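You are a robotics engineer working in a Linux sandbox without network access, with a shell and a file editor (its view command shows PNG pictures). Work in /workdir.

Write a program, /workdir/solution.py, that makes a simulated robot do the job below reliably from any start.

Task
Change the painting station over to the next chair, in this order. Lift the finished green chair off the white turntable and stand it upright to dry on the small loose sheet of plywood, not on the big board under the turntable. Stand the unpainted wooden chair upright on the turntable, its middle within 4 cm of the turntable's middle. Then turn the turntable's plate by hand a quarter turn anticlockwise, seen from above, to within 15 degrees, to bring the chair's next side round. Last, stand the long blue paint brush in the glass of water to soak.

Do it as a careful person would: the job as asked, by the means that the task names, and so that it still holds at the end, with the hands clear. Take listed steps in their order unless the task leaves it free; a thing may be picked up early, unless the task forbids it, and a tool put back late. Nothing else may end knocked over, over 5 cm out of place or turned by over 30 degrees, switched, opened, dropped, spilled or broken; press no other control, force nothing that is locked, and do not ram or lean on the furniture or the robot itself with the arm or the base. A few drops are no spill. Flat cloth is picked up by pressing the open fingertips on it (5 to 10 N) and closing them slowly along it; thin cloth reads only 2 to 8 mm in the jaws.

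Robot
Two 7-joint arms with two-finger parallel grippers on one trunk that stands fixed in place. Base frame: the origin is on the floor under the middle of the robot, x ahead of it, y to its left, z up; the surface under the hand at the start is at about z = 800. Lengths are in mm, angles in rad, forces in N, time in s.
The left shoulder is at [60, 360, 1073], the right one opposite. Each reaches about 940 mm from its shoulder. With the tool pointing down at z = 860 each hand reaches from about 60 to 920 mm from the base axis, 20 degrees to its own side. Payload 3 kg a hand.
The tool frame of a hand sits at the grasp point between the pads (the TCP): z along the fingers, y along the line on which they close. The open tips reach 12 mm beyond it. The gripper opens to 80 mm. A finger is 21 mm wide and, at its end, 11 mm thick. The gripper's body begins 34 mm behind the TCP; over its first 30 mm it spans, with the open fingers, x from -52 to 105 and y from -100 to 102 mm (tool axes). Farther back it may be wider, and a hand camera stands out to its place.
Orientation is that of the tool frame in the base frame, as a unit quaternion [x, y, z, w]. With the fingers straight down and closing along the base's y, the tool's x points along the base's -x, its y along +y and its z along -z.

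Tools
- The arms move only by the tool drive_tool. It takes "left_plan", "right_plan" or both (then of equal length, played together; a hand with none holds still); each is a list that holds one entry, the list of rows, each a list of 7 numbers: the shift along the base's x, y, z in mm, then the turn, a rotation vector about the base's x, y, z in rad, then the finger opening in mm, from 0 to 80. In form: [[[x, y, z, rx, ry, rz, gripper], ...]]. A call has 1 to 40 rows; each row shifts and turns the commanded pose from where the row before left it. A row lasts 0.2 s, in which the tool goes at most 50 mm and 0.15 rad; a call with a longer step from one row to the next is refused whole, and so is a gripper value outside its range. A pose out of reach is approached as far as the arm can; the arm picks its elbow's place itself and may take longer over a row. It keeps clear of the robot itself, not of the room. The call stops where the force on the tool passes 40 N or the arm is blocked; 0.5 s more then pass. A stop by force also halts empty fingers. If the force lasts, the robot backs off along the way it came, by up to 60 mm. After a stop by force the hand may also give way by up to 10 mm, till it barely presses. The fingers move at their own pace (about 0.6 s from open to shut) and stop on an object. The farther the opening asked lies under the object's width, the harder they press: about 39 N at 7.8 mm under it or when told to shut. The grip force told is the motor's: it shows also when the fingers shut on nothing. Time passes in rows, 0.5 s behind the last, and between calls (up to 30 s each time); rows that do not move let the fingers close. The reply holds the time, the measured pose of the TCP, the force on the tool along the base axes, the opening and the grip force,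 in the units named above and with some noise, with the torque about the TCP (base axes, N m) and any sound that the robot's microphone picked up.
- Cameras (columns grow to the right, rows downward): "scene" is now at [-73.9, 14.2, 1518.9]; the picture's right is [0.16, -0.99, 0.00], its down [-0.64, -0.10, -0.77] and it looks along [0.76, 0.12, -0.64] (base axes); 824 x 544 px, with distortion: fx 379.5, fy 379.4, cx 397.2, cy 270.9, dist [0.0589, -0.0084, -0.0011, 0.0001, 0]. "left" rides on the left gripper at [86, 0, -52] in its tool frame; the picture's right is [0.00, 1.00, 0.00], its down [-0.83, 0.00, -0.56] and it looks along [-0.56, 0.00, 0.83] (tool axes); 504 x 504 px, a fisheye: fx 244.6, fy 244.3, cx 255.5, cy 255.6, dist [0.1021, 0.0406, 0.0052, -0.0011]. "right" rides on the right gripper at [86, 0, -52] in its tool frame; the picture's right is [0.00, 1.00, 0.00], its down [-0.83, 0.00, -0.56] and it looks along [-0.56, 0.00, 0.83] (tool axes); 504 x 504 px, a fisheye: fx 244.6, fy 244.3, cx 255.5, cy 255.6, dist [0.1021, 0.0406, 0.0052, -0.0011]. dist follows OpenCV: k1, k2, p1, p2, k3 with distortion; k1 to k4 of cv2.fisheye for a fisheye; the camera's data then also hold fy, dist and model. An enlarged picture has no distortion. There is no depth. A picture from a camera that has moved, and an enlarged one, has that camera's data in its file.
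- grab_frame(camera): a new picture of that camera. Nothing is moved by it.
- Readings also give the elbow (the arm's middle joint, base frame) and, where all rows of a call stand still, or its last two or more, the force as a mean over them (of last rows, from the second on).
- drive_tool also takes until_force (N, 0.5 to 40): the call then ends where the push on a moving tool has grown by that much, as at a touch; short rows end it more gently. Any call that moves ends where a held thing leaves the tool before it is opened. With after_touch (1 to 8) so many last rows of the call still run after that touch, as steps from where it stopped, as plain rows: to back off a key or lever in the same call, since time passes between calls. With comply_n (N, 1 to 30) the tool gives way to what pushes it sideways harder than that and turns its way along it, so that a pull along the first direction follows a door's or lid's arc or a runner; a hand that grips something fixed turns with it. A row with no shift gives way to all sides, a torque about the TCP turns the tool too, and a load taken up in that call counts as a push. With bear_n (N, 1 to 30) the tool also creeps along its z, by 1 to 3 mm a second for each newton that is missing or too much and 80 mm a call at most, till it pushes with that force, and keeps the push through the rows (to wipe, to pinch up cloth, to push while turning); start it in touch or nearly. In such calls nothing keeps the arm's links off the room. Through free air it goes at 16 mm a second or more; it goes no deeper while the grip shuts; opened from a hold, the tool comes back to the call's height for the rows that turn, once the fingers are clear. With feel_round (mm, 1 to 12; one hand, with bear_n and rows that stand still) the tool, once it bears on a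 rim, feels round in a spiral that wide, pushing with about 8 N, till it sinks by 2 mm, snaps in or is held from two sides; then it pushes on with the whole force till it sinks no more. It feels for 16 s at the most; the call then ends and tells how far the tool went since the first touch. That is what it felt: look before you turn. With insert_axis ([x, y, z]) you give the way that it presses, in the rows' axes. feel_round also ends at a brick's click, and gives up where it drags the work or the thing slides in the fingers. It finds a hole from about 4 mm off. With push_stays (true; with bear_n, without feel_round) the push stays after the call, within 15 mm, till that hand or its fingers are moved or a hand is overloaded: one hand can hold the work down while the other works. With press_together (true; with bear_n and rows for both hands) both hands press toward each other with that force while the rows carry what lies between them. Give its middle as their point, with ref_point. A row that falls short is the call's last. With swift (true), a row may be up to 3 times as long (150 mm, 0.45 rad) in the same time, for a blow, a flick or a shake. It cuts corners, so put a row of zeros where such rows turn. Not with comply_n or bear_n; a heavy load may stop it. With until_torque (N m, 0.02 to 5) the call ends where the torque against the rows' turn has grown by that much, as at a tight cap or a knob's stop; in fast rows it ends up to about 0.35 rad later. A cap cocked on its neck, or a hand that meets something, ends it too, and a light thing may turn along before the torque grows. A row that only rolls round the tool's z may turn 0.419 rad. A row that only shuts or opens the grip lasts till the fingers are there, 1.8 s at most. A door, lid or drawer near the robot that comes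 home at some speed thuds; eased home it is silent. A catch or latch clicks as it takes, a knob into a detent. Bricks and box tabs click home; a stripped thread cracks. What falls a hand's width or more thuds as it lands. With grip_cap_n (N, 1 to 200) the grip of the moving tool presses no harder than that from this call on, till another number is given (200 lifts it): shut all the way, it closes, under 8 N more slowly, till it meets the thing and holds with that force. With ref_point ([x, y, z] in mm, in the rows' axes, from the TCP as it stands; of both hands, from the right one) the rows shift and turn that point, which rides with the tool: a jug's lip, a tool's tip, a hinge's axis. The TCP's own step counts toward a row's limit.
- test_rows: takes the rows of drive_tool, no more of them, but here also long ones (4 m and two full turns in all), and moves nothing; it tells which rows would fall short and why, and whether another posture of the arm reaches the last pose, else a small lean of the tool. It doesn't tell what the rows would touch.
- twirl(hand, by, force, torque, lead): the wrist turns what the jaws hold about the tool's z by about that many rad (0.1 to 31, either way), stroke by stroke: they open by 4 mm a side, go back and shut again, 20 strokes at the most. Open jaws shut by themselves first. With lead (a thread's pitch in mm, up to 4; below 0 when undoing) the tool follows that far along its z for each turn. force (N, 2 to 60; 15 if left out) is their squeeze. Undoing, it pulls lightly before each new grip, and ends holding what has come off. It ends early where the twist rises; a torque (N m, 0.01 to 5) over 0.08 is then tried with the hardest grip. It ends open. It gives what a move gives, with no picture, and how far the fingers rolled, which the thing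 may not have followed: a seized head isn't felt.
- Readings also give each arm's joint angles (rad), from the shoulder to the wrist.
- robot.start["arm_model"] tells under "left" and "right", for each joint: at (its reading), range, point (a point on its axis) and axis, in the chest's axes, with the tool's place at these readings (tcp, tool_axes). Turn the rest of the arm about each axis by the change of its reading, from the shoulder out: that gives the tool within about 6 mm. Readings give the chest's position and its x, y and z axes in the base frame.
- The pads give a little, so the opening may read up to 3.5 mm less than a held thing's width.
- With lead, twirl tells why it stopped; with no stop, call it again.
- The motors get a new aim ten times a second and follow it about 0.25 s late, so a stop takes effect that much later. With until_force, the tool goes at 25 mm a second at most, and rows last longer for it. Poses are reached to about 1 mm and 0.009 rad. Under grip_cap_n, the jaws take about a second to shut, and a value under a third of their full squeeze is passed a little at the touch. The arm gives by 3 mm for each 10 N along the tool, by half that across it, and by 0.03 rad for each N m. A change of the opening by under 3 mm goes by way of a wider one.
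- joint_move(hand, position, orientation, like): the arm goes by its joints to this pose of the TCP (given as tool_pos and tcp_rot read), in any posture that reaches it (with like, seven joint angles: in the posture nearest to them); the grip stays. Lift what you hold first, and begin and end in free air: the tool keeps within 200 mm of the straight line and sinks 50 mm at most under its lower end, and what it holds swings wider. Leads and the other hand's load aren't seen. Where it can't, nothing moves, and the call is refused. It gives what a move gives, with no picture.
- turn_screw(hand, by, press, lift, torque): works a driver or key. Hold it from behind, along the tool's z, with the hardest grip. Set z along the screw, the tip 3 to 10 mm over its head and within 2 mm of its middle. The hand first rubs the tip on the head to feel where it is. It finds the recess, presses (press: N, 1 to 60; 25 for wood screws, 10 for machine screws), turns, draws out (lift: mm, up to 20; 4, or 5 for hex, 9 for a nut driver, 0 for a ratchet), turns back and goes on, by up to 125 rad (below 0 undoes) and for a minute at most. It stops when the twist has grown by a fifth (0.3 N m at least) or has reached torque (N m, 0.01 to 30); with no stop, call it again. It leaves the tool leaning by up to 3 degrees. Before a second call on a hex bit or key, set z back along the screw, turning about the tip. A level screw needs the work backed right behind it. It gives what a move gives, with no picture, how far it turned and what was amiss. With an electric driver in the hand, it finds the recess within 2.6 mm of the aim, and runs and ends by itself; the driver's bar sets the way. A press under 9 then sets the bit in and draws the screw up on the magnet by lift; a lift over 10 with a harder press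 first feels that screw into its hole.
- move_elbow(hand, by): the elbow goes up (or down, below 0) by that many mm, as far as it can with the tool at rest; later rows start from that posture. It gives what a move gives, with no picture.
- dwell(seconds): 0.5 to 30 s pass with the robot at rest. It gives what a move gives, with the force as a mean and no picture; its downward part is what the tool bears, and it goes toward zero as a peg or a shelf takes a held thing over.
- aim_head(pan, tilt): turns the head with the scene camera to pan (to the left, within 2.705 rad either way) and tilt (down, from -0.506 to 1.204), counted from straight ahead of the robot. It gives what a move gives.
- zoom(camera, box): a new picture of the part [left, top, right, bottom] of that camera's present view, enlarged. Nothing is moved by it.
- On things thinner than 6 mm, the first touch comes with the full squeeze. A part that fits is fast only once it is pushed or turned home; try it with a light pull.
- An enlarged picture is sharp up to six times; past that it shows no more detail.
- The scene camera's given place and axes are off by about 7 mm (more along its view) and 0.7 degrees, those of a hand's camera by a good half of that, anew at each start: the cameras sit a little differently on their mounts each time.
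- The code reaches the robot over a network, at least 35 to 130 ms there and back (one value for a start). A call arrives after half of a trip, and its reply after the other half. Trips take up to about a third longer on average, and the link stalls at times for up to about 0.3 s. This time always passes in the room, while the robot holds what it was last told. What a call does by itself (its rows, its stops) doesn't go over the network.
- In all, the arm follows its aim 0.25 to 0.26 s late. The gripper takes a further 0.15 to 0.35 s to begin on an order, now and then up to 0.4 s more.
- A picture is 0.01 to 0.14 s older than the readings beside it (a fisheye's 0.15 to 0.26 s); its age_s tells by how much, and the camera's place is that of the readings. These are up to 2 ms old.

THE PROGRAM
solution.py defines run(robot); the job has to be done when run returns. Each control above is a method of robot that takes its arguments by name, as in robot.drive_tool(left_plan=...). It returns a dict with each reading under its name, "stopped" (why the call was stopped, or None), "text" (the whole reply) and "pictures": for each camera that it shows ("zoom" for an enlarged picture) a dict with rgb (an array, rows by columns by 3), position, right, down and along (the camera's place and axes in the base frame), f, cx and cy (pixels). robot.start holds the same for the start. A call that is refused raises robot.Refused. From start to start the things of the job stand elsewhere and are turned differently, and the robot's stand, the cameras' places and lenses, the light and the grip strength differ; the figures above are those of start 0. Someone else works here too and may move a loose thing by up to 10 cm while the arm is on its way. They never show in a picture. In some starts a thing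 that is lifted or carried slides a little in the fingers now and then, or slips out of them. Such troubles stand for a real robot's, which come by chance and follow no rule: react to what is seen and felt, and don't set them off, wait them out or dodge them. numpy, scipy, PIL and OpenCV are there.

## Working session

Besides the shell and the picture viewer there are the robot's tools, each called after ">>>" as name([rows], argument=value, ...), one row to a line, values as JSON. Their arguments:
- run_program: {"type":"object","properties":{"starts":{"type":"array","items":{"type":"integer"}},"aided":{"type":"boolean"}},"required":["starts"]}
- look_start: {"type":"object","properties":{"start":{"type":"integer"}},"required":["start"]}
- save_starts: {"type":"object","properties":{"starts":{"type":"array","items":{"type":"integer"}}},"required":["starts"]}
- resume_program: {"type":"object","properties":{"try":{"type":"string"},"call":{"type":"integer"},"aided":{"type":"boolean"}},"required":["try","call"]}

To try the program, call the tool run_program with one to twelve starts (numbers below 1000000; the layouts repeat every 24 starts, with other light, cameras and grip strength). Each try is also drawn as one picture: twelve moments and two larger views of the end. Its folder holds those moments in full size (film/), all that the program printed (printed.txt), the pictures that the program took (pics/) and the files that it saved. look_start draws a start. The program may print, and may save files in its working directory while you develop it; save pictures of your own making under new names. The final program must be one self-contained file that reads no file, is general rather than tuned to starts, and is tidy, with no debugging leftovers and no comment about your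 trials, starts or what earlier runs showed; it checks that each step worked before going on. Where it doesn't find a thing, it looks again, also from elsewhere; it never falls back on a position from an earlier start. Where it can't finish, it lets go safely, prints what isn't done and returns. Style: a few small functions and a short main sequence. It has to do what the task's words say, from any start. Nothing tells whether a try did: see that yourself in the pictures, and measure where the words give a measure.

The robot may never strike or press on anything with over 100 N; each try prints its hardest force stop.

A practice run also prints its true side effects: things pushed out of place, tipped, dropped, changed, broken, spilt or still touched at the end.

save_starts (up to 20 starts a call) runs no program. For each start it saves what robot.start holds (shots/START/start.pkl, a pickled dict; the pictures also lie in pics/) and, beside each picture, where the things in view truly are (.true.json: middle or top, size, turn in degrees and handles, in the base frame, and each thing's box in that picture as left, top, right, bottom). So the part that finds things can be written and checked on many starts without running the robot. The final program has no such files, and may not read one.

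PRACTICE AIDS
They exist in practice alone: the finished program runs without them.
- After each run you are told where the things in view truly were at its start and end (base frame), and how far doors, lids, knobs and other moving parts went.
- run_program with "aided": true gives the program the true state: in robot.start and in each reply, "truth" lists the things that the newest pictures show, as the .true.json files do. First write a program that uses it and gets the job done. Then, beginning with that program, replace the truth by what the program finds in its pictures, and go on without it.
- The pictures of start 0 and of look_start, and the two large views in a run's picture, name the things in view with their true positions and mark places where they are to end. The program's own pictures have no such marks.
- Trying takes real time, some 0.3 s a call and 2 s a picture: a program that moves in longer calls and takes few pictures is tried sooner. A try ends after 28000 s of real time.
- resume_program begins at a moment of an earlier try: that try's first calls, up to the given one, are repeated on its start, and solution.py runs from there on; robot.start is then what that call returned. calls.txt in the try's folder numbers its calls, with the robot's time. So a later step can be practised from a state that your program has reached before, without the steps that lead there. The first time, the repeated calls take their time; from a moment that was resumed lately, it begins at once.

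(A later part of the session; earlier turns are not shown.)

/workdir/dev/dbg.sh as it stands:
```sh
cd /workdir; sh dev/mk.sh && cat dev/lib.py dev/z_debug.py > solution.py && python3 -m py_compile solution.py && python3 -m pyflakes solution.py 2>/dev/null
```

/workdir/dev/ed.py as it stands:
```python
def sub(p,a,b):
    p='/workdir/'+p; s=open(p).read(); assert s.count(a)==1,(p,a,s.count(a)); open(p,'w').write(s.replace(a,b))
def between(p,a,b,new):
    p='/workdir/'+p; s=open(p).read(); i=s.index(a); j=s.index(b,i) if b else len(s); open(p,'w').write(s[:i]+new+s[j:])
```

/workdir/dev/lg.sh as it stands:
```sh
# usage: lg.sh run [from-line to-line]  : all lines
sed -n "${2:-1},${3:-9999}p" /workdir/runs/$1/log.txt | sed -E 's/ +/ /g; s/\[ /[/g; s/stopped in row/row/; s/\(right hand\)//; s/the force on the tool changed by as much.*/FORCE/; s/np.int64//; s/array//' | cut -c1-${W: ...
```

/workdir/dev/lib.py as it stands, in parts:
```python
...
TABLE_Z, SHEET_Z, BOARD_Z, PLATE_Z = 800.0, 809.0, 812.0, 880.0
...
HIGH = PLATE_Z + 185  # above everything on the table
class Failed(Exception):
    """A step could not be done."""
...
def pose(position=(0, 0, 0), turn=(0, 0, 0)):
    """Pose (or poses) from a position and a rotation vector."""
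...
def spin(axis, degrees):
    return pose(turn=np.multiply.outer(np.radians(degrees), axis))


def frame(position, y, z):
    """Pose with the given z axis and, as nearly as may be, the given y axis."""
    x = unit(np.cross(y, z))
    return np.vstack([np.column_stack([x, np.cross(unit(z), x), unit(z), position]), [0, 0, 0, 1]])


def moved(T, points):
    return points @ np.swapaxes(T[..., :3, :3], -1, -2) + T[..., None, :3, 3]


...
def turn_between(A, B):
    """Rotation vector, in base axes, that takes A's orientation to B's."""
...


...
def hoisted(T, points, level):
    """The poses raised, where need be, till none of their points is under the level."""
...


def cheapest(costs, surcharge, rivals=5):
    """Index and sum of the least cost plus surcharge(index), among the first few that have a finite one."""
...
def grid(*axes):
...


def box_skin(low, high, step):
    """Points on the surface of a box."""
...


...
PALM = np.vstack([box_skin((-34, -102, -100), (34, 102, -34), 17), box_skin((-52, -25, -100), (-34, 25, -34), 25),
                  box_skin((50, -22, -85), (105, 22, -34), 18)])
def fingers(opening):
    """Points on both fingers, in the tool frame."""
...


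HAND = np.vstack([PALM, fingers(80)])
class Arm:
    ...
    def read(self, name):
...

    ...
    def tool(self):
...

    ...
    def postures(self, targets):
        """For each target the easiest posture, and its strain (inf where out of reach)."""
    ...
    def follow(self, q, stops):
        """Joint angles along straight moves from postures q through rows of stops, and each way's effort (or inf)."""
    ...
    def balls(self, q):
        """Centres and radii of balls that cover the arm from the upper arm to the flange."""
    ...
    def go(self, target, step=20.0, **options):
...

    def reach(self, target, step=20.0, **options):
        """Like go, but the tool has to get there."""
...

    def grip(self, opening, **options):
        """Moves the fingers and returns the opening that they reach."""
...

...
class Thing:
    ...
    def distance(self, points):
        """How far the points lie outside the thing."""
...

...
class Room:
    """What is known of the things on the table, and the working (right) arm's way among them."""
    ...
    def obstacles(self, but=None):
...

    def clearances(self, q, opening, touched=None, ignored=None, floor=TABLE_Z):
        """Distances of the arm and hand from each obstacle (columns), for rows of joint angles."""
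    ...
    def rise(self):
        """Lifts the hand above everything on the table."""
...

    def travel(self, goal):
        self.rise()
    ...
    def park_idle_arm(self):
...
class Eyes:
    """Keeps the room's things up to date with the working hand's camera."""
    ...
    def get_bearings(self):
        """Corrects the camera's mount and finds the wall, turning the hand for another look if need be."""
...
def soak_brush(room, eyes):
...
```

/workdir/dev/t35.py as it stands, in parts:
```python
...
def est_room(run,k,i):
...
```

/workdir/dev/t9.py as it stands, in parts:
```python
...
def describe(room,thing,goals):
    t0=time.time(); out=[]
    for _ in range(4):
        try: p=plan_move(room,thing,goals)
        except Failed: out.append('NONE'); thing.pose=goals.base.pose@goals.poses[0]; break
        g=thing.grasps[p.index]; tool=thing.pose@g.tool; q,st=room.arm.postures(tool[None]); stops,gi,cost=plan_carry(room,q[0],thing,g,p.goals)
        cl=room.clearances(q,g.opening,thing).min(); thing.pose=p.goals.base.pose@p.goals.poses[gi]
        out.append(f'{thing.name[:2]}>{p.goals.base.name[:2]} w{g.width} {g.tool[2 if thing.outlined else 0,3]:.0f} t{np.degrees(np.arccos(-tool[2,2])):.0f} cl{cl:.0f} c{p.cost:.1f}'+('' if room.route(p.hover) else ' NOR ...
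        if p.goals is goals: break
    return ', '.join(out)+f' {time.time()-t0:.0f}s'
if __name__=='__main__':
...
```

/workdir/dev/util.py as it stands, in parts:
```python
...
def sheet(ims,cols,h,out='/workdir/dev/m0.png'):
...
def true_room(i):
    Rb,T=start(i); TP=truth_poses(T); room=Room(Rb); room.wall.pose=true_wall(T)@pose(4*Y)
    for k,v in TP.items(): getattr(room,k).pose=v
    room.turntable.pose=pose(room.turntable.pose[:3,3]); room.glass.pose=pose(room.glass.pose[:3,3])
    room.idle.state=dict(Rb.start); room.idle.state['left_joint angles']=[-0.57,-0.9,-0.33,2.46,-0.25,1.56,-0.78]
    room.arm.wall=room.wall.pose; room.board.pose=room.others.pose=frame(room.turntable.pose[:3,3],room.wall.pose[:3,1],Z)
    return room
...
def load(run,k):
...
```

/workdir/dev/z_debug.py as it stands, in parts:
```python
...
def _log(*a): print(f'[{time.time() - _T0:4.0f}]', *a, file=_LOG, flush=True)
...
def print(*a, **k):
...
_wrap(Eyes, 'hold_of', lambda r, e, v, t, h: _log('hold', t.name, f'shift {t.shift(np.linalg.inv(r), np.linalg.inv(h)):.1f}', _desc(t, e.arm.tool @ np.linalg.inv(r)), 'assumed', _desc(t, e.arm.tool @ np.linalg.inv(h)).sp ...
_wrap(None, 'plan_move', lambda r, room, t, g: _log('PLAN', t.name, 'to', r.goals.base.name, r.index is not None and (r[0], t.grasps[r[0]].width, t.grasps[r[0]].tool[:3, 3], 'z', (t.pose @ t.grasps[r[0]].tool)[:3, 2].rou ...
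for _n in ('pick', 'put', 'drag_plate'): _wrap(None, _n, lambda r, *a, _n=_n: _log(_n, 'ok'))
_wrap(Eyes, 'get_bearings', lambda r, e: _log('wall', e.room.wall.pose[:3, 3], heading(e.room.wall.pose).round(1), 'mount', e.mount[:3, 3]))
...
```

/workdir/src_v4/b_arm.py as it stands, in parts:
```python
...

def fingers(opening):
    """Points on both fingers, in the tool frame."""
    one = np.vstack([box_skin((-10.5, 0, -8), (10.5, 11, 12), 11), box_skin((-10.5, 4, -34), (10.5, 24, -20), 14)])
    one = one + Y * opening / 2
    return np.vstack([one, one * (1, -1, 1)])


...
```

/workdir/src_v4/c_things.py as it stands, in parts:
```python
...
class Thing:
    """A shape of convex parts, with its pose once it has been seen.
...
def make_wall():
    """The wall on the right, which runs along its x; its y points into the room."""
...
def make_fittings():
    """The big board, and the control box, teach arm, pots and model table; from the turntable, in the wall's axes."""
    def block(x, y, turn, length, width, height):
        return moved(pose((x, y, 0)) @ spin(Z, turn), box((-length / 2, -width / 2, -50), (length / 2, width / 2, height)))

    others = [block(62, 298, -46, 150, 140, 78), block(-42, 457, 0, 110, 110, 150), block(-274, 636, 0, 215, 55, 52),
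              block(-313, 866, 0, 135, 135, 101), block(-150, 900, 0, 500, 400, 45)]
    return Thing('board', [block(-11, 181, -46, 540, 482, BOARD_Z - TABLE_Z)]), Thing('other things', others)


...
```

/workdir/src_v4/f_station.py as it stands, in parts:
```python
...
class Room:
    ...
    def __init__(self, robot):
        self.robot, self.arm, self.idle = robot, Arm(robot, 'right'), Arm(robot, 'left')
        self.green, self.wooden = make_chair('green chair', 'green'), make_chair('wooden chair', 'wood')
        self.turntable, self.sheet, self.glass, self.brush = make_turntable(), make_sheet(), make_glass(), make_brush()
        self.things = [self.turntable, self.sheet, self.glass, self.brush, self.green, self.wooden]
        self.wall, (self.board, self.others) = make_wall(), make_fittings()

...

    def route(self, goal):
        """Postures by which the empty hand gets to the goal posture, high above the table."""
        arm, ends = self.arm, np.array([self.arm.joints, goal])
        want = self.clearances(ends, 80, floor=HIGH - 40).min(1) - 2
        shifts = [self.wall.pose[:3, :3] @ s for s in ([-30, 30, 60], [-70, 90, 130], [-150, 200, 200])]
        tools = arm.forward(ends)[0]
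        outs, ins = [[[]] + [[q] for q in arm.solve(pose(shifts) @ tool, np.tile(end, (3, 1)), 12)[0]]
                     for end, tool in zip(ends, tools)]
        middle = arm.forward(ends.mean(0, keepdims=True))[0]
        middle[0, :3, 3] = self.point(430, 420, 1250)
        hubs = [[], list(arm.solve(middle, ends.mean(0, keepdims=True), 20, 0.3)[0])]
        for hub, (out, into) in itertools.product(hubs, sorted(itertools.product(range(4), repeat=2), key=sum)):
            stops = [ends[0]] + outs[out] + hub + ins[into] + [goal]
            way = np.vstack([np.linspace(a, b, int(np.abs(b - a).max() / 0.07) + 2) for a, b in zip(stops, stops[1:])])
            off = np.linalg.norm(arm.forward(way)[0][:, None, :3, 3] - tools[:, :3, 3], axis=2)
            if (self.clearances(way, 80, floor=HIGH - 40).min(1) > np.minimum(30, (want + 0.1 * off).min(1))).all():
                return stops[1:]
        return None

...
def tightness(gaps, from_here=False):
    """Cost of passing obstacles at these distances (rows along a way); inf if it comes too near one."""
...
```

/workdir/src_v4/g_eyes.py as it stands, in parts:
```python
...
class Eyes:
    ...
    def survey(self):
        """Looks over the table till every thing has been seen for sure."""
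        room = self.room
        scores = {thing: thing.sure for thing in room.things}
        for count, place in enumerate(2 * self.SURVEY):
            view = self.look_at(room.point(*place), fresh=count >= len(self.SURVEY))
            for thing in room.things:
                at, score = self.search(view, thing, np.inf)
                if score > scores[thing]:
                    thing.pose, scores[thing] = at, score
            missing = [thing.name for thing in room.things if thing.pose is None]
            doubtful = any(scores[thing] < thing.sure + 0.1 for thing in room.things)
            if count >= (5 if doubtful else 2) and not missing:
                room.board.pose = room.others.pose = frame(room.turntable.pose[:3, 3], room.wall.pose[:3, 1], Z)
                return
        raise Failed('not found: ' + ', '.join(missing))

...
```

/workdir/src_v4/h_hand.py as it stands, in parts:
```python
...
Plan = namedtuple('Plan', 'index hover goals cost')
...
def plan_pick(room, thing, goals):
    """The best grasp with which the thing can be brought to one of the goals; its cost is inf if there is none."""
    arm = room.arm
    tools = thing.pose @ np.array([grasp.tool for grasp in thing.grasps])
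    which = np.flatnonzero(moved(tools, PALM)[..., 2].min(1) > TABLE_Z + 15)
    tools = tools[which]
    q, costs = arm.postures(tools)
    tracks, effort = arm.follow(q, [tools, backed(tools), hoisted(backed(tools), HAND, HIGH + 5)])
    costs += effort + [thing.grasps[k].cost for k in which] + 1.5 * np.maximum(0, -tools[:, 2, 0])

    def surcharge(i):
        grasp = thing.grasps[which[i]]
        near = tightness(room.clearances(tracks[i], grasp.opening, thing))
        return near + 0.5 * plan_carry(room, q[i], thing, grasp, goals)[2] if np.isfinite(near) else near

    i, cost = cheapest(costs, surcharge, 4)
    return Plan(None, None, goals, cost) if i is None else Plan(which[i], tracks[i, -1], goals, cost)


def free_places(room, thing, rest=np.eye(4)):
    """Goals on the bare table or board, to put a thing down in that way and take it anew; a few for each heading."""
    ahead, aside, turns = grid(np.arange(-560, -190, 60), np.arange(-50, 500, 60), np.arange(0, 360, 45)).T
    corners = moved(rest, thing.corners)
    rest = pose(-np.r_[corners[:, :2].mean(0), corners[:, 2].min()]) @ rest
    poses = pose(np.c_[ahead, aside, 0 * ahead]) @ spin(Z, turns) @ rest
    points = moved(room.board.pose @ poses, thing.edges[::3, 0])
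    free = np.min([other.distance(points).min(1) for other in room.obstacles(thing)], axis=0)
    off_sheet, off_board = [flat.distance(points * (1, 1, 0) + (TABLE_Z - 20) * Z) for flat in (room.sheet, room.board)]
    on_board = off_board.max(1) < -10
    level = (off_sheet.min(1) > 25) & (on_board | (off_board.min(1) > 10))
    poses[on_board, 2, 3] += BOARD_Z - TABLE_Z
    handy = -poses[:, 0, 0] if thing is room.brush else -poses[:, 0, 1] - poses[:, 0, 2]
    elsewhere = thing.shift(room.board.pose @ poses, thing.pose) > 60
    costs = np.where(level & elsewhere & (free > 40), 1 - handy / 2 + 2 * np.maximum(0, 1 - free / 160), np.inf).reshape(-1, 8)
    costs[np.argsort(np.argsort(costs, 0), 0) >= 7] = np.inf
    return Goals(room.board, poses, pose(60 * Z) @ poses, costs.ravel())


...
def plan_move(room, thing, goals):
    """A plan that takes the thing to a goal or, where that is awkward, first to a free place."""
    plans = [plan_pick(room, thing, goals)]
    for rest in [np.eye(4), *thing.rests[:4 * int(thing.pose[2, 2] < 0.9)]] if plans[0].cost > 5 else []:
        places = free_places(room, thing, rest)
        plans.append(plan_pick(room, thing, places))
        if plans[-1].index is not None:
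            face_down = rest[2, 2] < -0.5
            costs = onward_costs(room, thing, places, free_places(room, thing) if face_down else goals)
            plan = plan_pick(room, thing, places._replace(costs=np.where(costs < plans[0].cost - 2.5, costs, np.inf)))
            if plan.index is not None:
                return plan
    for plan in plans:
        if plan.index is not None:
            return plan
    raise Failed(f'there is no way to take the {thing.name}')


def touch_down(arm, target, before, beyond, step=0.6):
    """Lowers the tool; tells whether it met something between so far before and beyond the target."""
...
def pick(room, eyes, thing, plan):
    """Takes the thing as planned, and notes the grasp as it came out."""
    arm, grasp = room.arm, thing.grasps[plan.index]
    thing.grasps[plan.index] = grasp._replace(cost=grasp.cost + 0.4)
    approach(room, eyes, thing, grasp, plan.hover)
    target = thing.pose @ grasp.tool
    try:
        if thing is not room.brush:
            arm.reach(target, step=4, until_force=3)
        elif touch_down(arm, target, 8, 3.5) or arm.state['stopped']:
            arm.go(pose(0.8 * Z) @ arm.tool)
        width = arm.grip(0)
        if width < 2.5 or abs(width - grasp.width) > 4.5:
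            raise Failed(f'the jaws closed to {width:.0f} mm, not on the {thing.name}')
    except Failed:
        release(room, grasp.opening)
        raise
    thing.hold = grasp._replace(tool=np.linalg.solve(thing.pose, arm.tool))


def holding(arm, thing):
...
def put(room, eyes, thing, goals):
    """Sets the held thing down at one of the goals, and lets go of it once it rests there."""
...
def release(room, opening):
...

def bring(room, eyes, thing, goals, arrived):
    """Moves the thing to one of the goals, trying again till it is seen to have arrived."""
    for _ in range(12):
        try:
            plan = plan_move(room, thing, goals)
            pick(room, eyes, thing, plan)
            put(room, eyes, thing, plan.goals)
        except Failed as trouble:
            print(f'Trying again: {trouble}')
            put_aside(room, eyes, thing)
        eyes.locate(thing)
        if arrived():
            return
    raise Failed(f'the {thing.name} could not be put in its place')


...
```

```bash
cd /workdir; for s in 130 135; do echo == $s; awk '/Done: turn/{f=1} f' runs/013_start$s/log.txt | sed -E 's/ +/ /g; s/\[ /[/g; s/stopped in row.*/STOP/' | cut -c1-150 | head -26; done; cd dev; python - <<'E'
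from util import *
ims=[]
for run,ks in (('013_start122',(19,21)),('013_start130',(18,19,20)),('013_start135',(15,16,17))):
    for k in ks:
        im=load(run,k).picture['rgb'].copy(); cv2.putText(im,f'{run[-3:]}:{k}',(5,22),0,.8,(255,255,0),2); ims.append(im)
sheet(ims,4,440)
E
```

```text
== 130
[962] SAY Done: turn the plate a quarter turn
[964] PLAN brush to glass (np.int64(3), 6, array([-30. , 0. , 11.3]), 'z', [-0.08, 0.25, -0.97])
[983] #93 joint r t 278.2 [335.3 -934.6 1136.6] F [0.3 0.1 -0.2] w 79.8 
[987] #94 joint r t 279.9 [274.4 -869. 1119.4] F [-0.7 0.3 -0.2] w 79.8 
[990] #95 joint r t 281.6 [211.4 -796.1 1101.5] F [0.2 0.5 0.3] w 79.8 
[994] #96 joint r t 283.3 [150. -718.4 1084.6] F [-0.2 -0.1 0. ] w 79.8 
[1004] #98 VIEW 19 q [-1.42, -0.39, 0.09, 2.4, 0.01, 1.39, -0.08]
[1004] track glass True 1.31 [319.4 -637.3 800. ] yaw 0.0 tilt 0.0
[1005] track brush True 0.95 [134.5 -675.3 803.6] yaw 107.4 tilt 0.0
[1012] #99 drive r t 288.1 [148.8 -720.3 882.5] F [-0.2 0. 0.4] w 33.4 
[1021] #101 VIEW 20 q [-1.38, -0.04, 0.05, 2.64, -0.01, 0.8, -0.05]
[1021] track brush True 1.00 [135.4 -673.7 803.6] yaw 107.6 tilt 0.0
[1034] #102 drive r t 293.5 [144.8 -703.4 822.2] F [0.5 0.7 -0.2] w 33.4 {'until_force': 3} 
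[1046] #103 drive r t 297.3 [143.4 -702.2 814.5] F [1. -0.1 0.7] w 33.4 {'until_force': 2.2} STOP
[1048] #104 drive r t 298.1 [143.5 -702. 815.3] F [0.1 0.5 -0.8] w 33.4 
[1055] #105 drive r t 300.4 [143.5 -701.9 815.4] F [-0.8 -0.5 0.7] w 0.2 
[1065] #106 drive r t 302.6 [143.5 -701.9 815.4] F [0.7 -0.4 0.1] w 34.1 
[1071] #107 drive r t 304.6 [148.9 -719.5 883.6] F [-0.3 0.1 -0.5] w 34.1 
[1078] #108 drive r t 306.6 [150.2 -719.8 1084.2] F [0.4 -1.4 0.1] w 34.1 
[1078] pick RAISED Failed('the jaws closed to 0 mm, not on the brush')
[1078] SAY Trying again: the jaws closed to 0 mm, not on the brush
[1086] #109 drive r t 309.1 [150.1 -719.8 1084. ] F [0.5 0.3 0.1] w 80.1 
[1091] #110 joint r t 311.2 [308.9 -636.3 1112.4] F [0. 0.7 -0.1] w 80.1 
[1101] #112 VIEW 21 q [-0.76, -0.25, 0.08, 2.21, -0.28, 1.69, 0.48]
[1102] search brush 150 0.89 [59.6 -727.7 803.6] yaw 134.0 tilt 0.0
[1102] track glass True 1.23 [320.1 -637.3 800. ] yaw 0.0 tilt 0.0
== 135
[784] SAY Done: turn the plate a quarter turn
[787] PLAN brush to glass (np.int64(4), 6, array([-44. , 0. , 11.3]), 'z', [-0.26, -0.04, -0.97])
[793] #76 joint r t 222.8 [582.7 -397.6 1164.1] F [-0.2 -0.5 -0.3] w 80.0 
[796] #77 joint r t 224.6 [347.6 -382.7 1144.7] F [0.2 0.5 -0.5] w 80.0 
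[797] #78 joint r t 225.7 [378.1 -412. 1084.4] F [-0.5 0.1 0.9] w 80.0 
[801] #80 VIEW 15 q [-0.15, -0.56, 0.02, 2.54, -0.06, 1.41, -0.27]
[801] track glass True 1.19 [309.1 -246.6 800. ] yaw 0.0 tilt 0.0
[802] track brush True 0.93 [405.8 -406.7 803.6] yaw 9.7 tilt 0.0
[806] #81 drive r t 230.6 [380.1 -410.2 883.5] F [0.6 0.5 1.2] w 34.4 
[810] #83 VIEW 16 q [-0.16, -0.17, 0.03, 2.79, -0.11, 0.77, -0.21]
[811] track brush True 1.00 [406.3 -405.2 803.6] yaw 9.8 tilt 0.0
[816] #84 drive r t 236.2 [362.9 -414.2 822. ] F [-0.2 -0.8 -0.7] w 34.4 {'until_force': 3} 
[821] #85 drive r t 240.0 [362.6 -413.5 814.2] F [0.2 -0.1 -0.1] w 34.4 {'until_force': 2.2} STOP
[822] #86 drive r t 240.8 [362.6 -413.4 814.2] F [-0.8 0. -0.9] w 34.4 
[824] #87 drive r t 243.0 [362.7 -413.5 814.6] F [-0.1 1.3 0.1] w 0.0 
[827] #88 drive r t 245.4 [362.6 -413.5 814.6] F [-0.3 0.2 0.8] w 34.0 
[829] #89 drive r t 247.4 [380.4 -410. 882.8] F [0.1 0. 0.2] w 34.0 
[832] #90 drive r t 249.4 [380.4 -411.1 1085.8] F [0.3 -0.6 -0.1] w 34.0 
[832] pick RAISED Failed('the jaws closed to 0 mm, not on the brush')
[832] SAY Trying again: the jaws closed to 0 mm, not on the brush
[838] #91 drive r t 252.0 [380.4 -411. 1085.8] F [0.4 -0.4 1.2] w 79.9 
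[843] #92 joint r t 254.0 [391. -226.9 1112.5] F [-0.1 0. -0.4] w 79.9 
[852] #94 VIEW 17 q [0.37, -0.38, 0.22, 2.36, -0.36, 1.57, 0.2]
[853] search brush 150 0.90 [410.8 -472.8 803.6] yaw -5.1 tilt 0.0
[853] track glass True 1.31 [309.2 -246. 800. ] yaw 0.0 tilt 0.0
[854] plan_move RAISED Failed('there is no way to take the brush')
```

View /workdir/dev/m0.png

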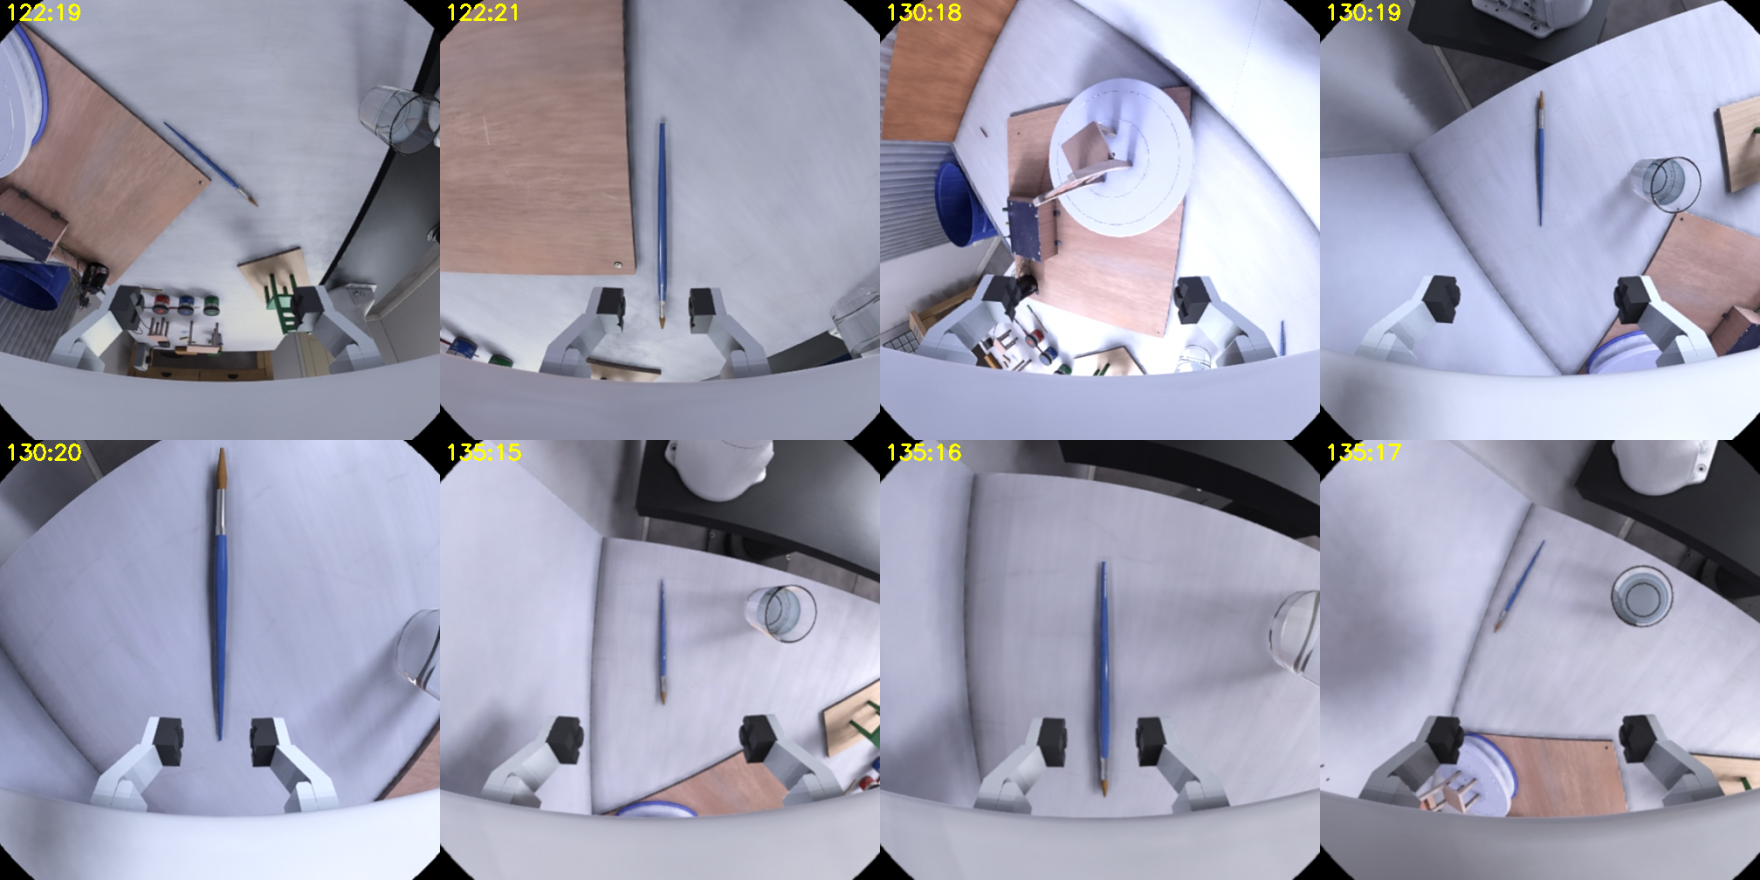

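```bash
cd /workdir/dev; export OMP_NUM_THREADS=1; cat > t50.py <<'E'
from util import *
room=true_room(2); arm=room.arm; out=[]
dirs=[(a,t,0) for a in (0,30,60,90,120,150,180,270) for t in (25,45,70)]+[(90,45,80),(90,70,80),(180,35,0),(180,58,0),(0,58,0),(0,0,0)]
xs=grid(np.arange(330,640,40),np.arange(-260,60,40),np.arange(0,360,30))
for a,t,o in dirs:
    d=np.array([np.sin(np.radians(t))*np.cos(np.radians(a)),np.sin(np.radians(t))*np.sin(np.radians(a)),np.cos(np.radians(t))])
    R=np.linalg.inv(frame((0,0,0),Y if a%180==0 else X,-d))
    pts=np.vstack([PALM,fingers(o)]); h=(pts@d).max()
    T=pose(np.c_[xs[:,:2],np.full(len(xs),800+h-12)])@spin(Z,xs[:,2])@R
    P=moved(T,pts); free=np.min([th.distance(P).min(1) for th in room.obstacles()+[room.board,room.sheet]],0); ok=np.flatnonzero(free>15)
    up=hoisted(T[ok],HAND,HIGH+5); q,s=arm.postures(up); tr,e=arm.follow(q,[up,T[ok]]); best=None
    for i in np.argsort(s+e)[:40]:
        if not np.isfinite(s[i]+e[i]): break
        c=room.clearances(tr[i],o)[:,3:].min(); c2,r=arm.balls(tr[i]); low=(c2[...,2]-r).min()-800
        if c>15 and (best is None or min(low,25)>best[0]+3): best=(min(low,25),q[i].tolist(),T[ok[i]].tolist())
    print(a,t,o,round(h),best and round(best[0]),flush=True)
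    if best and best[0]>-5: out.append((a,t,o,float(h),best[1],best[2]))
open('probe_list.txt','w').write(repr(out))
E
python t50.py
```

```text
0 25 0 15 25
0 45 0 50 25
0 70 0 87 25
30 25 0 17 25
30 45 0 48 25
30 70 0 84 25
60 25 0 17 25
60 45 0 50 25
60 70 0 87 25
90 25 0 16 25
90 45 0 48 25
90 70 0 84 25
120 25 0 17 25
120 45 0 50 25
120 70 0 87 25
150 25 0 17 25
150 45 0 33 25
150 70 0 64 25
180 25 0 15 25
180 45 0 16 25
180 70 0 37 18
270 25 0 16 25
270 45 0 48 25
270 70 0 84 25
90 45 80 48 25
90 70 80 84 25
180 35 0 16 25
180 58 0 26 25
0 58 0 71 25
0 0 0 12 25
```

```bash
cd /workdir; cp solution.py dev/solution_013.py; cat dev/lib.py > solution.py; cat >> solution.py <<E


PROBES = $(cat dev/probe_list.txt)
def run(robot):
    room = Room(robot); eyes = Eyes(room); arm = room.arm
    eyes.get_bearings(); room.park_idle_arm()
    for a, t, o, h, q, T in PROBES:
        T = np.array(T)
        try:
            room.travel(np.array(q))
            if arm.opening != o: arm.grip(o)
            arm.reach(pose(12 * Z) @ T)
            s = arm.go(pose(-45 * Z) @ T, step=1.2, until_force=2.5)
            print(a, t, o, 'model', round(h), 'touch', round(arm.tool[2, 3] - 800, 1), bool(s), arm.read('ft_force'), arm.read('ft_torque'), np.degrees(np.linalg.norm(turn_between(arm.tool, T))).round(1))
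        except Failed as e:
            print(a, t, o, e)
        room.rise()
E
```

```text
(no output)
```

>>> run_program(starts=[2], aided=true)

```text
start 2: the program ran to its end; ended at 332 s after 159 calls; force stops 0; side effects: none; picture: runs/014_start2/film.png
truly, at the start (base frame, mm): finished model chair middle [963.0, -377.0, 965.0], turned -54.0 degrees; plywood sheet middle [378.0, 128.0, 804.0], turned 115.0 degrees; small wooden chair middle [693.0, -425.0, 885.0], turned 73.0 degrees; turntable top [924.0, -391.0, 880.0], turned -180.0 degrees; turntable plate middle [924.0, -391.0, 872.0], turned to 0.0 degrees (shut 0.0, open 90.0); blue art brush middle [334.0, -444.0, 805.0], turned -10.0 degrees; rinsing glass middle [293.0, -330.0, 846.0], turned 142.0 degrees
truly, at the end (base frame, mm): finished model chair middle [963.0, -377.0, 965.0], turned -54.0 degrees; plywood sheet middle [344.0, 86.0, 804.0], turned 118.0 degrees; small wooden chair middle [693.0, -425.0, 885.0], turned 73.0 degrees; turntable top [924.0, -391.0, 880.0], turned -180.0 degrees; turntable plate middle [924.0, -391.0, 872.0], turned to 0.0 degrees (shut 0.0, open 90.0); blue art brush middle [334.0, -444.0, 805.0], turned -10.0 degrees; rinsing glass middle [293.0, -330.0, 846.0], turned 142.0 degrees; teach arm upper link middle [863.0, 58.0, 927.0], turned to -0.0 degrees (shut 0.0, open 60.0); teach arm fore link middle [854.0, 33.0, 890.0], turned to 0.0 degrees (shut 0.0, open 100.0); lid of the green paint middle [570.0, 245.0, 845.0], turned 180.0 degrees; lid of the blue paint middle [650.0, 245.0, 845.0], turned 180.0 degrees; red wrist wire middle [840.0, 44.0, 848.0]; teach arm hand middle [849.0, 49.0, 838.0], turned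 to 0.0 degrees (shut 0.0, open 110.0); lid of the red paint middle [730.0, 245.0, 845.0], turned 180.0 degrees; teach arm swivel middle [887.0, 83.0, 884.0], turned to -0.0 degrees (shut 0.0, open -45.0); pot of green paint middle [570.0, 245.0, 823.0], turned 180.0 degrees
truly, parts that move: turntable plate turns from 0 (shut) to 90 (open) degrees: 0 at the start, 0 to 0 on the way, 0 at the end; teach arm upper link turns from 0 (shut) to 60 (open) degrees: -0 at the start, -0 to -0 on the way, -0 at the end; teach arm fore link turns from 0 (shut) to 100 (open) degrees: 0 at the start, 0 to 0 on the way, 0 at the end; teach arm hand turns from 0 (shut) to 110 (open) degrees: 0 at the start, 0 to 0 on the way, 0 at the end; teach arm swivel turns from 0 (shut) to -45 (open) degrees: -0 at the start, -0 to -0 on the way, -0 at the end
0 25 0 model 15 touch 15.3 True [-0.2 -0.7  1.4] [-0.03  0.01  0.  ] 0.2
0 45 0 model 50 touch 33.4 True [0.  0.6 0. ] [0.   0.   0.01] 0.4
0 70 0 model 87 touch 79.7 True [ 0.3  0.6 -0.9] [0.   0.01 0.01] 0.4
30 25 0 model 17 touch 16.5 True [ 0.4 -0.8  1.3] [-0.02  0.01  0.  ] 0.1
30 45 0 model 48 touch 30.4 True [-0.8  0.5  0. ] [-0.05 -0.04  0.01] 0.3
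30 70 0 model 84 touch 70.9 True [0.1 0.4 1. ] [ 0.02 -0.08  0.01] 0.4
60 25 0 model 17 touch 16.6 True [ 0.3 -0.5 -0.2] [-0.04 -0.03  0.  ] 0.3
60 45 0 model 50 touch 48.2 True [-0.3 -0.2 -0.3] [ 0.02 -0.01  0.01] 0.2
60 70 0 model 87 touch 84.2 True [-0.4  0.   0.3] [ 0.03 -0.02  0.01] 0.1
90 25 0 model 16 touch 15.4 True [ 0.  -0.1 -0.5] [-0.01  0.01  0.06] 0.3
90 45 0 model 48 touch 47.0 True [-0.1 -0.3  0.3] [ 0.   -0.02 -0.02] 0.3
90 70 0 model 84 touch 82.2 True [ 0.2  0.3 -0.5] [ 0.01  0.   -0.02] 0.1
120 25 0 model 17 touch 16.7 True [-0.6  0.1  0.9] [-0.01  0.05  0.  ] 0.3
120 45 0 model 50 touch 48.2 True [ 0.4 -0.4  0.9] [ 0.02 -0.01  0.  ] 0.1
120 70 0 model 87 touch 84.0 True [1.3 0.1 0.4] [ 0.05 -0.02 -0.02] 0.3
150 25 0 model 17 touch 16.8 True [-0.1  0.6  0. ] [ 0.02  0.02 -0.01] 0.4
150 45 0 model 33 touch 30.7 True [0.1 0.8 1. ] [-0.01 -0.03  0.02] 0.5
150 70 0 model 64 touch 60.7 True [-0.4 -0.7  0.8] [ 0.   -0.02  0.  ] 0.1
180 25 0 model 15 touch 15.4 True [0.8 0.7 0.3] [ 0.02 -0.04  0.01] 0.3
180 45 0 model 16 touch 15.9 True [ 0.2  0.4 -1.2] [ 0.02  0.02 -0.02] 0.4
180 70 0 model 37 touch 33.6 True [ 0.6  0.3 -0.8] [-0.02 -0.05 -0.04] 0.1
270 25 0 model 16 touch 15.4 True [-0.4 -0.2  0.1] [0.02 0.01 0.01] 0.3
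270 45 0 model 48 touch 46.7 True [-0.1  0.3 -0.9] [0.01 0.   0.01] 0.1
270 70 0 model 84 touch 82.4 True [0.4 0.  0.1] [-0.02  0.   -0.01] 0.1
90 45 80 model 48 touch 46.4 True [-0.3 -0.1 -0.3] [0.05 0.   0.02] 0.2
90 70 80 model 84 touch 82.4 True [0.4 0.8 0. ] [-0.01 -0.02 -0.01] 0.4
180 35 0 model 16 touch 16.1 True [-0.6 -0.3 -0.1] [-0.01  0.01  0.02] 0.3
180 58 0 model 26 touch 20.4 True [ 0.5 -0.3 -0.1] [0.02 0.   0.01] 0.4
0 58 0 model 71 touch 55.7 True [-0.9  0.1  0.5] [ 0.01  0.02 -0.01] 0.2
0 0 0 model 12 touch 12.1 True [-0.3  0.4  0.5] [-0.01  0.   -0.04] 0.2
```

```bash
cd /workdir/dev; export OMP_NUM_THREADS=1; cat > e.py <<'E'
from ed import *
between('src/b_arm.py','PALM =','def fingers','''PALM = np.vstack([box_skin((-33, -101, -100), (33, 101, -34), 17), box_skin((-52, -25, -100), (-34, 25, -44), 25),
                  box_skin((50, -22, -85), (97, 22, -48), 20), box_skin((105, -20, -95), (114, 20, -72), 25)])


''')
sub('src/c_things.py','''    """The big board, and the control box, teach arm, pots and model table; from the turntable, in the wall's axes."""''',
'''    """The big board; the control box, teach arm, pots and model table; the space beyond the table's near edge.

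    All are placed from the turntable, in the wall's axes.
    """''')
sub('src/c_things.py',"""    return Thing('board', [block(-11, 181, -46, 540, 482, BOARD_Z - TABLE_Z)]), Thing('other things', others)""",
"""    return (Thing('board', [block(-11, 181, -46, 540, 482, BOARD_Z - TABLE_Z)]), Thing('other things', others),
            Thing('brink', [block(-880, 400, 0, 400, 2000, 200)]))""")
sub('src/f_station.py',"self.wall, (self.board, self.others) = make_wall(), make_fittings()","self.wall, (self.board, self.others, self.brink) = make_wall(), make_fittings()")
sub('src/g_eyes.py',"room.board.pose = room.others.pose = frame(room.turntable.pose[:3, 3], room.wall.pose[:3, 1], Z)",
"""origin = frame(room.turntable.pose[:3, 3], room.wall.pose[:3, 1], Z)
                room.board.pose = room.others.pose = room.brink.pose = origin""")
for f in ('dev/util.py','dev/t35.py'): sub(f,"room.board.pose=room.others.pose=","room.board.pose=room.others.pose=room.brink.pose=")
sub('src/f_station.py','''    def route(self, goal):''','''    def crowding(self, thing, poses):
        """How closely other things, steps in the table's surface and its edge hem the thing in at each pose."""
        points = moved(poses, thing.edges[::3, 0])
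        reaches = [(other, 150) for other in self.obstacles(thing)] + [(other, 45) for other in (self.board, self.sheet, self.brink)]
        return sum(np.maximum(0, 1 - other.distance(points).min(1) / reach) ** 2 for other, reach in reaches)

    def on_step(self, tools, opening):
        """At which tool poses a finger would come down on the board or the sheet, short of its depth."""
        tips = moved(tools, fingers(opening + 8)) + 4 * Z
        return np.minimum(self.board.distance(tips), self.sheet.distance(tips)).min(-1) < 0

    def route(self, goal):''')
sub('src/h_hand.py',"""    which = np.flatnonzero(moved(tools, PALM)[..., 2].min(1) > TABLE_Z + 15)
    tools = tools[which]
""","""    stepped = [room.on_step(tool, grasp.opening) for tool, grasp in zip(tools, thing.grasps)]
    which = np.flatnonzero((moved(tools, PALM)[..., 2].min(1) > TABLE_Z + 15) & ~np.array(stepped))
    if not len(which):
        return Plan(None, None, goals, np.inf)
    tools = tools[which]
""")
sub('src/h_hand.py',"""    on_board = off_board.max(1) < -10
    level = (off_sheet.min(1) > 25) & (on_board | (off_board.min(1) > 10))
""","""    on_board, margin = off_board.max(1) < -10, 45 if thing is room.brush else 15
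    level = (off_sheet.min(1) > margin + 10) & (on_board | (off_board.min(1) > margin))
""")
sub('src/h_hand.py',"""    for plan in plans:
        if plan.index is not None:
            return plan
    raise Failed(f'there is no way to take the {thing.name}')
""","""    return next((plan for plan in plans if plan.index is not None), None)


def plan_push(room, thing):
    \"\"\"A stroke of the shut fingertips that takes the thing toward free space: (posture above, first and last pose).\"\"\"
    arm, hand, points = room.arm, np.vstack([PALM, fingers(0)]), moved(thing.pose, thing.edges[:, 0])
    ways, spots = spin(Z, np.arange(0, 360, 20)), points[::len(points) // 30]
    crowded = room.crowding(thing, pose(65 * ways[:, :3, 0]) @ thing.pose)
    spot, way, behind, lean, yaw = grid(range(len(spots)), np.argsort(crowded)[:5], (17, 25), (0, 25), (-45, 0, 45, 180)).T
    firsts = pose(spots[spot]) @ ways[way] @ pose(-np.outer(behind, X)) @ spin(Y, lean) @ spin(Z, yaw) @ spin(X, 180)
    firsts = hoisted(firsts, hand, max(TABLE_Z, points[:, 2].min()))
    gaps = np.min([thing.distance(moved(pose(up * Z) @ firsts, hand)).min(1) for up in range(0, 100, 20)], axis=0)
    lever = np.abs(np.einsum('na,na->n', spots[spot] - points.mean(0), ways[way, :3, 1]))
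    costs = 3 * crowded[way] + lever / 60 + np.maximum(0, 8 - gaps) / 5 + (spots[spot, 2] - points[:, 2].min()) / 60
    costs[(gaps < 1) | (np.min([other.distance(moved(firsts, hand)).min(1) for other in room.obstacles(thing)], axis=0) < 6)] = np.inf
    which = np.argsort(costs)[:150]
    firsts, lasts = firsts[which], pose(85 * ways[way[which], :3, 0]) @ firsts[which]
    aboves = [hoisted(tools, HAND, HIGH + 5) for tools in (firsts, lasts)]
    q, strain = arm.postures(aboves[0])
    tracks, effort = arm.follow(q, [aboves[0], firsts, lasts, aboves[1]])
    i, _ = cheapest(costs[which] + strain + effort, lambda i: tightness(room.clearances(tracks[i], 0, thing, ignored=thing)))
    if i is None:
        raise Failed(f'there is no way to take the {thing.name}')
    return q[i], firsts[i], lasts[i]
""")
sub('src/h_hand.py','''def bring(room''','''def push_clear(room, thing):
    """Pushes the thing out of a place where the hand can't take it."""
    arm, (hover, first, last) = room.arm, plan_push(room, thing)
    room.travel(hover)
    arm.grip(0)
    arm.reach(pose(70 * Z) @ first)
    if touch_down(arm, first, 16, 2) or arm.state['stopped']:
        arm.go(pose(0.8 * Z) @ arm.tool)
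    start = arm.tool
    arm.go(pose((last - first)[:3, 3]) @ start, step=4, until_force=5)
    thing.pose = pose(0.7 * (arm.tool - start)[:3, 3] * (1, 1, 0)) @ thing.pose
    arm.go(pose(70 * Z - 0.1 * (last - first)[:3, 3]) @ arm.tool, step=6, until_force=5)


def bring(room''')
sub('src/h_hand.py',"""            plan = plan_move(room, thing, goals)
            pick(room, eyes, thing, plan)
            put(room, eyes, thing, plan.goals)
""","""            plan = plan_move(room, thing, goals)
            if plan is None:
                push_clear(room, thing)
            else:
                pick(room, eyes, thing, plan)
                put(room, eyes, thing, plan.goals)
""")
sub('src/h_hand.py',"""    except Failed:
        release(room, grasp.opening)
        raise
""","""    except Failed:
        thing.grasps = [other._replace(cost=other.cost + 0.5 * (np.linalg.norm((other.tool - grasp.tool)[:, 3]) < 25))
                        for other in thing.grasps]
        release(room, grasp.opening)
        raise
""")
sub('dev/z_debug.py',"_log('PLAN', t.name, 'to', r.goals","_log('PLAN', t.name, None) if r is None else _log('PLAN', t.name, 'to', r.goals")
sub('dev/z_debug.py',"('pick', 'put', 'drag_plate')","('pick', 'put', 'drag_plate', 'push_clear')")
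sub('dev/t9.py',"""        try: p=plan_move(room,thing,goals)
        except Failed: out.append('NONE'); thing.pose=goals.base.pose@goals.poses[0]; break
""","""        p=plan_move(room,thing,goals)
        if p is None:
            try: q,a,b=plan_push(room,thing)
            except Failed: out.append('NONE'); thing.pose=goals.base.pose@goals.poses[0]; break
            d=(b-a)[:3,3]; thing.pose=pose(0.72*d)@thing.pose
            out.append(f'PUSH {d[:2].round()} at {moved(np.linalg.inv(pose(-0.72*d)@thing.pose),a[None,:3,3])[0].round()} t{np.degrees(np.arccos(min(1,-a[2,2]))):.0f}'+('' if room.route(q) else ' NOROUTE')); continue
""")
E
python e.py; cd ..; sh dev/mk.sh; cd dev; cat > t51.py <<'E'
from t35 import *
for run,k in (('013_start122',20),('013_start130',22),('013_start135',18)):
    room=est_room(run,k,int(run[-3:])%24); print(run,'wall gaps',room.wall.distance(moved(room.brush.pose,np.array([[-111,0,0],[112,0,0]]))),'board',room.board.distance(moved(room.brush.pose,room.brush.edges[:,0])).min())
    lib.bring=lambda room,eyes,thing,goals,arrived: print(describe(room,thing,goals))
    soak_brush(room,None)
E
python t51.py
```

```text
013_start122 wall gaps [285.07 444.66] board 18.96958895365657
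br>bo w6 35 t0 cl37 c1.4, br>gl w6 -37 t0 cl37 c0.7 17s
013_start130 wall gaps [101.78 105.14] board 110.92623651978903
PUSH [85.  0.] at [ 0. 21.  8.] t0, br>gl w6 -30 t15 cl29 c1.3 10s
013_start135 wall gaps [65.14 45.  ] board 110.00541513082999
NONE 4s
```

```bash
cd /workdir/dev; export OMP_NUM_THREADS=1; cat > t52.py <<'E'
from t35 import *
room=est_room('013_start135',18,15); thing=room.brush
arm, hand, points = room.arm, np.vstack([PALM, fingers(0)]), moved(thing.pose, thing.edges[:, 0])
ways, spots = spin(Z, np.arange(0, 360, 20)), points[::len(points) // 30]
crowded = room.crowding(thing, pose(65 * ways[:, :3, 0]) @ thing.pose); print(crowded, len(points), len(spots))
spot, way, behind, lean, yaw = grid(range(len(spots)), np.argsort(crowded)[:5], (17, 25), (0, 25), (-45, 0, 45, 180)).T
firsts = pose(spots[spot]) @ ways[way] @ pose(-np.outer(behind, X)) @ spin(Y, lean) @ spin(Z, yaw) @ spin(X, 180)
firsts = hoisted(firsts, hand, max(TABLE_Z, points[:, 2].min()))
gaps = np.min([thing.distance(moved(pose(up * Z) @ firsts, hand)).min(1) for up in range(0, 100, 20)], axis=0)
wall=np.min([other.distance(moved(firsts, hand)).min(1) for other in room.obstacles(thing)], axis=0)
ok=np.flatnonzero((gaps>=1)&(wall>=6)); print(len(ok))
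firsts=firsts[ok]; lasts=pose(85 * ways[way[ok], :3, 0]) @ firsts
aboves = [hoisted(tools, HAND, HIGH + 5) for tools in (firsts, lasts)]
q, strain = arm.postures(aboves[0]); tracks, effort = arm.follow(q, [aboves[0], firsts, lasts, aboves[1]])
names=['ballfloor','palmfloor','floor']+[o.name[:5] for o in room.obstacles(thing)]+['base','idle']
for i in range(0,len(ok),max(1,len(ok)//25)):
    c=room.clearances(tracks[i], 0, thing, ignored=thing).min(0); j=ok[i]
    print(spot[j],way[j]*20,behind[j],lean[j],yaw[j],gaps[j].round(),wall[j].round(),strain[i].round(1),effort[i].round(1),names[c.argmin()],c.min().round(), firsts[i,2,3].round())
E
python t52.py
```

```text
[0.5  0.31 0.2  0.15 0.15 0.15 0.4  0.98 1.6  1.99 2.02 1.76 1.42 1.29 1.29 1.17 0.97 0.73] 420 30
61
0 80 17 25 0 5.0 14.0 0.3 inf wall 13.0 815.0
0 100 25 25 0 10.0 6.0 0.5 inf wall 4.0 815.0
0 40 17 25 45 1.0 11.0 0.0 1.6 wall -3.0 817.0
1 80 17 25 0 4.0 10.0 0.1 inf wall 10.0 815.0
1 60 17 25 45 3.0 7.0 0.0 0.9 wall -2.0 817.0
2 100 17 25 0 4.0 13.0 0.5 inf wall 10.0 815.0
2 40 17 25 45 2.0 10.0 0.0 1.6 wall -4.0 817.0
3 100 17 25 0 3.0 9.0 0.2 inf wall -5.0 815.0
4 100 17 25 0 6.0 10.0 0.5 inf wall 8.0 815.0
4 40 17 25 45 4.0 8.0 0.0 1.6 wall -6.0 817.0
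9 100 17 25 0 4.0 12.0 0.5 inf wall 11.0 815.0
9 40 17 25 45 2.0 10.0 0.0 1.5 wall -5.0 817.0
10 100 17 25 0 3.0 8.0 0.2 inf wall -6.0 815.0
11 80 25 25 0 14.0 8.0 0.6 inf wall 7.0 815.0
11 100 25 25 0 12.0 8.0 0.8 inf wall 7.0 815.0
11 40 17 25 45 4.0 13.0 0.1 inf wall 13.0 817.0
12 80 17 25 0 7.0 16.0 0.6 inf wall 16.0 815.0
12 100 17 25 0 4.0 16.0 0.8 inf wall 15.0 815.0
12 60 17 25 45 4.0 13.0 0.2 inf wall 13.0 817.0
12 40 17 25 45 4.0 14.0 0.1 inf wall 13.0 817.0
15 80 17 25 0 8.0 7.0 0.1 inf wall 7.0 815.0
22 80 17 25 0 8.0 11.0 0.4 inf wall 11.0 815.0
22 60 17 25 45 5.0 9.0 0.1 1.6 wall -4.0 817.0
23 80 17 25 0 9.0 10.0 0.4 inf wall 10.0 815.0
23 60 17 25 45 6.0 8.0 0.1 1.6 wall -5.0 817.0
24 80 17 25 0 9.0 12.0 0.4 inf wall 12.0 815.0
24 60 17 25 45 5.0 9.0 0.1 inf wall 9.0 817.0
29 80 17 25 0 7.0 14.0 0.4 inf wall 14.0 815.0
29 100 17 25 0 4.0 14.0 0.7 inf wall 12.0 815.0
29 60 17 25 45 4.0 11.0 0.1 inf wall 11.0 817.0
29 40 25 25 45 6.0 7.0 0.0 1.9 wall -8.0 817.0
```

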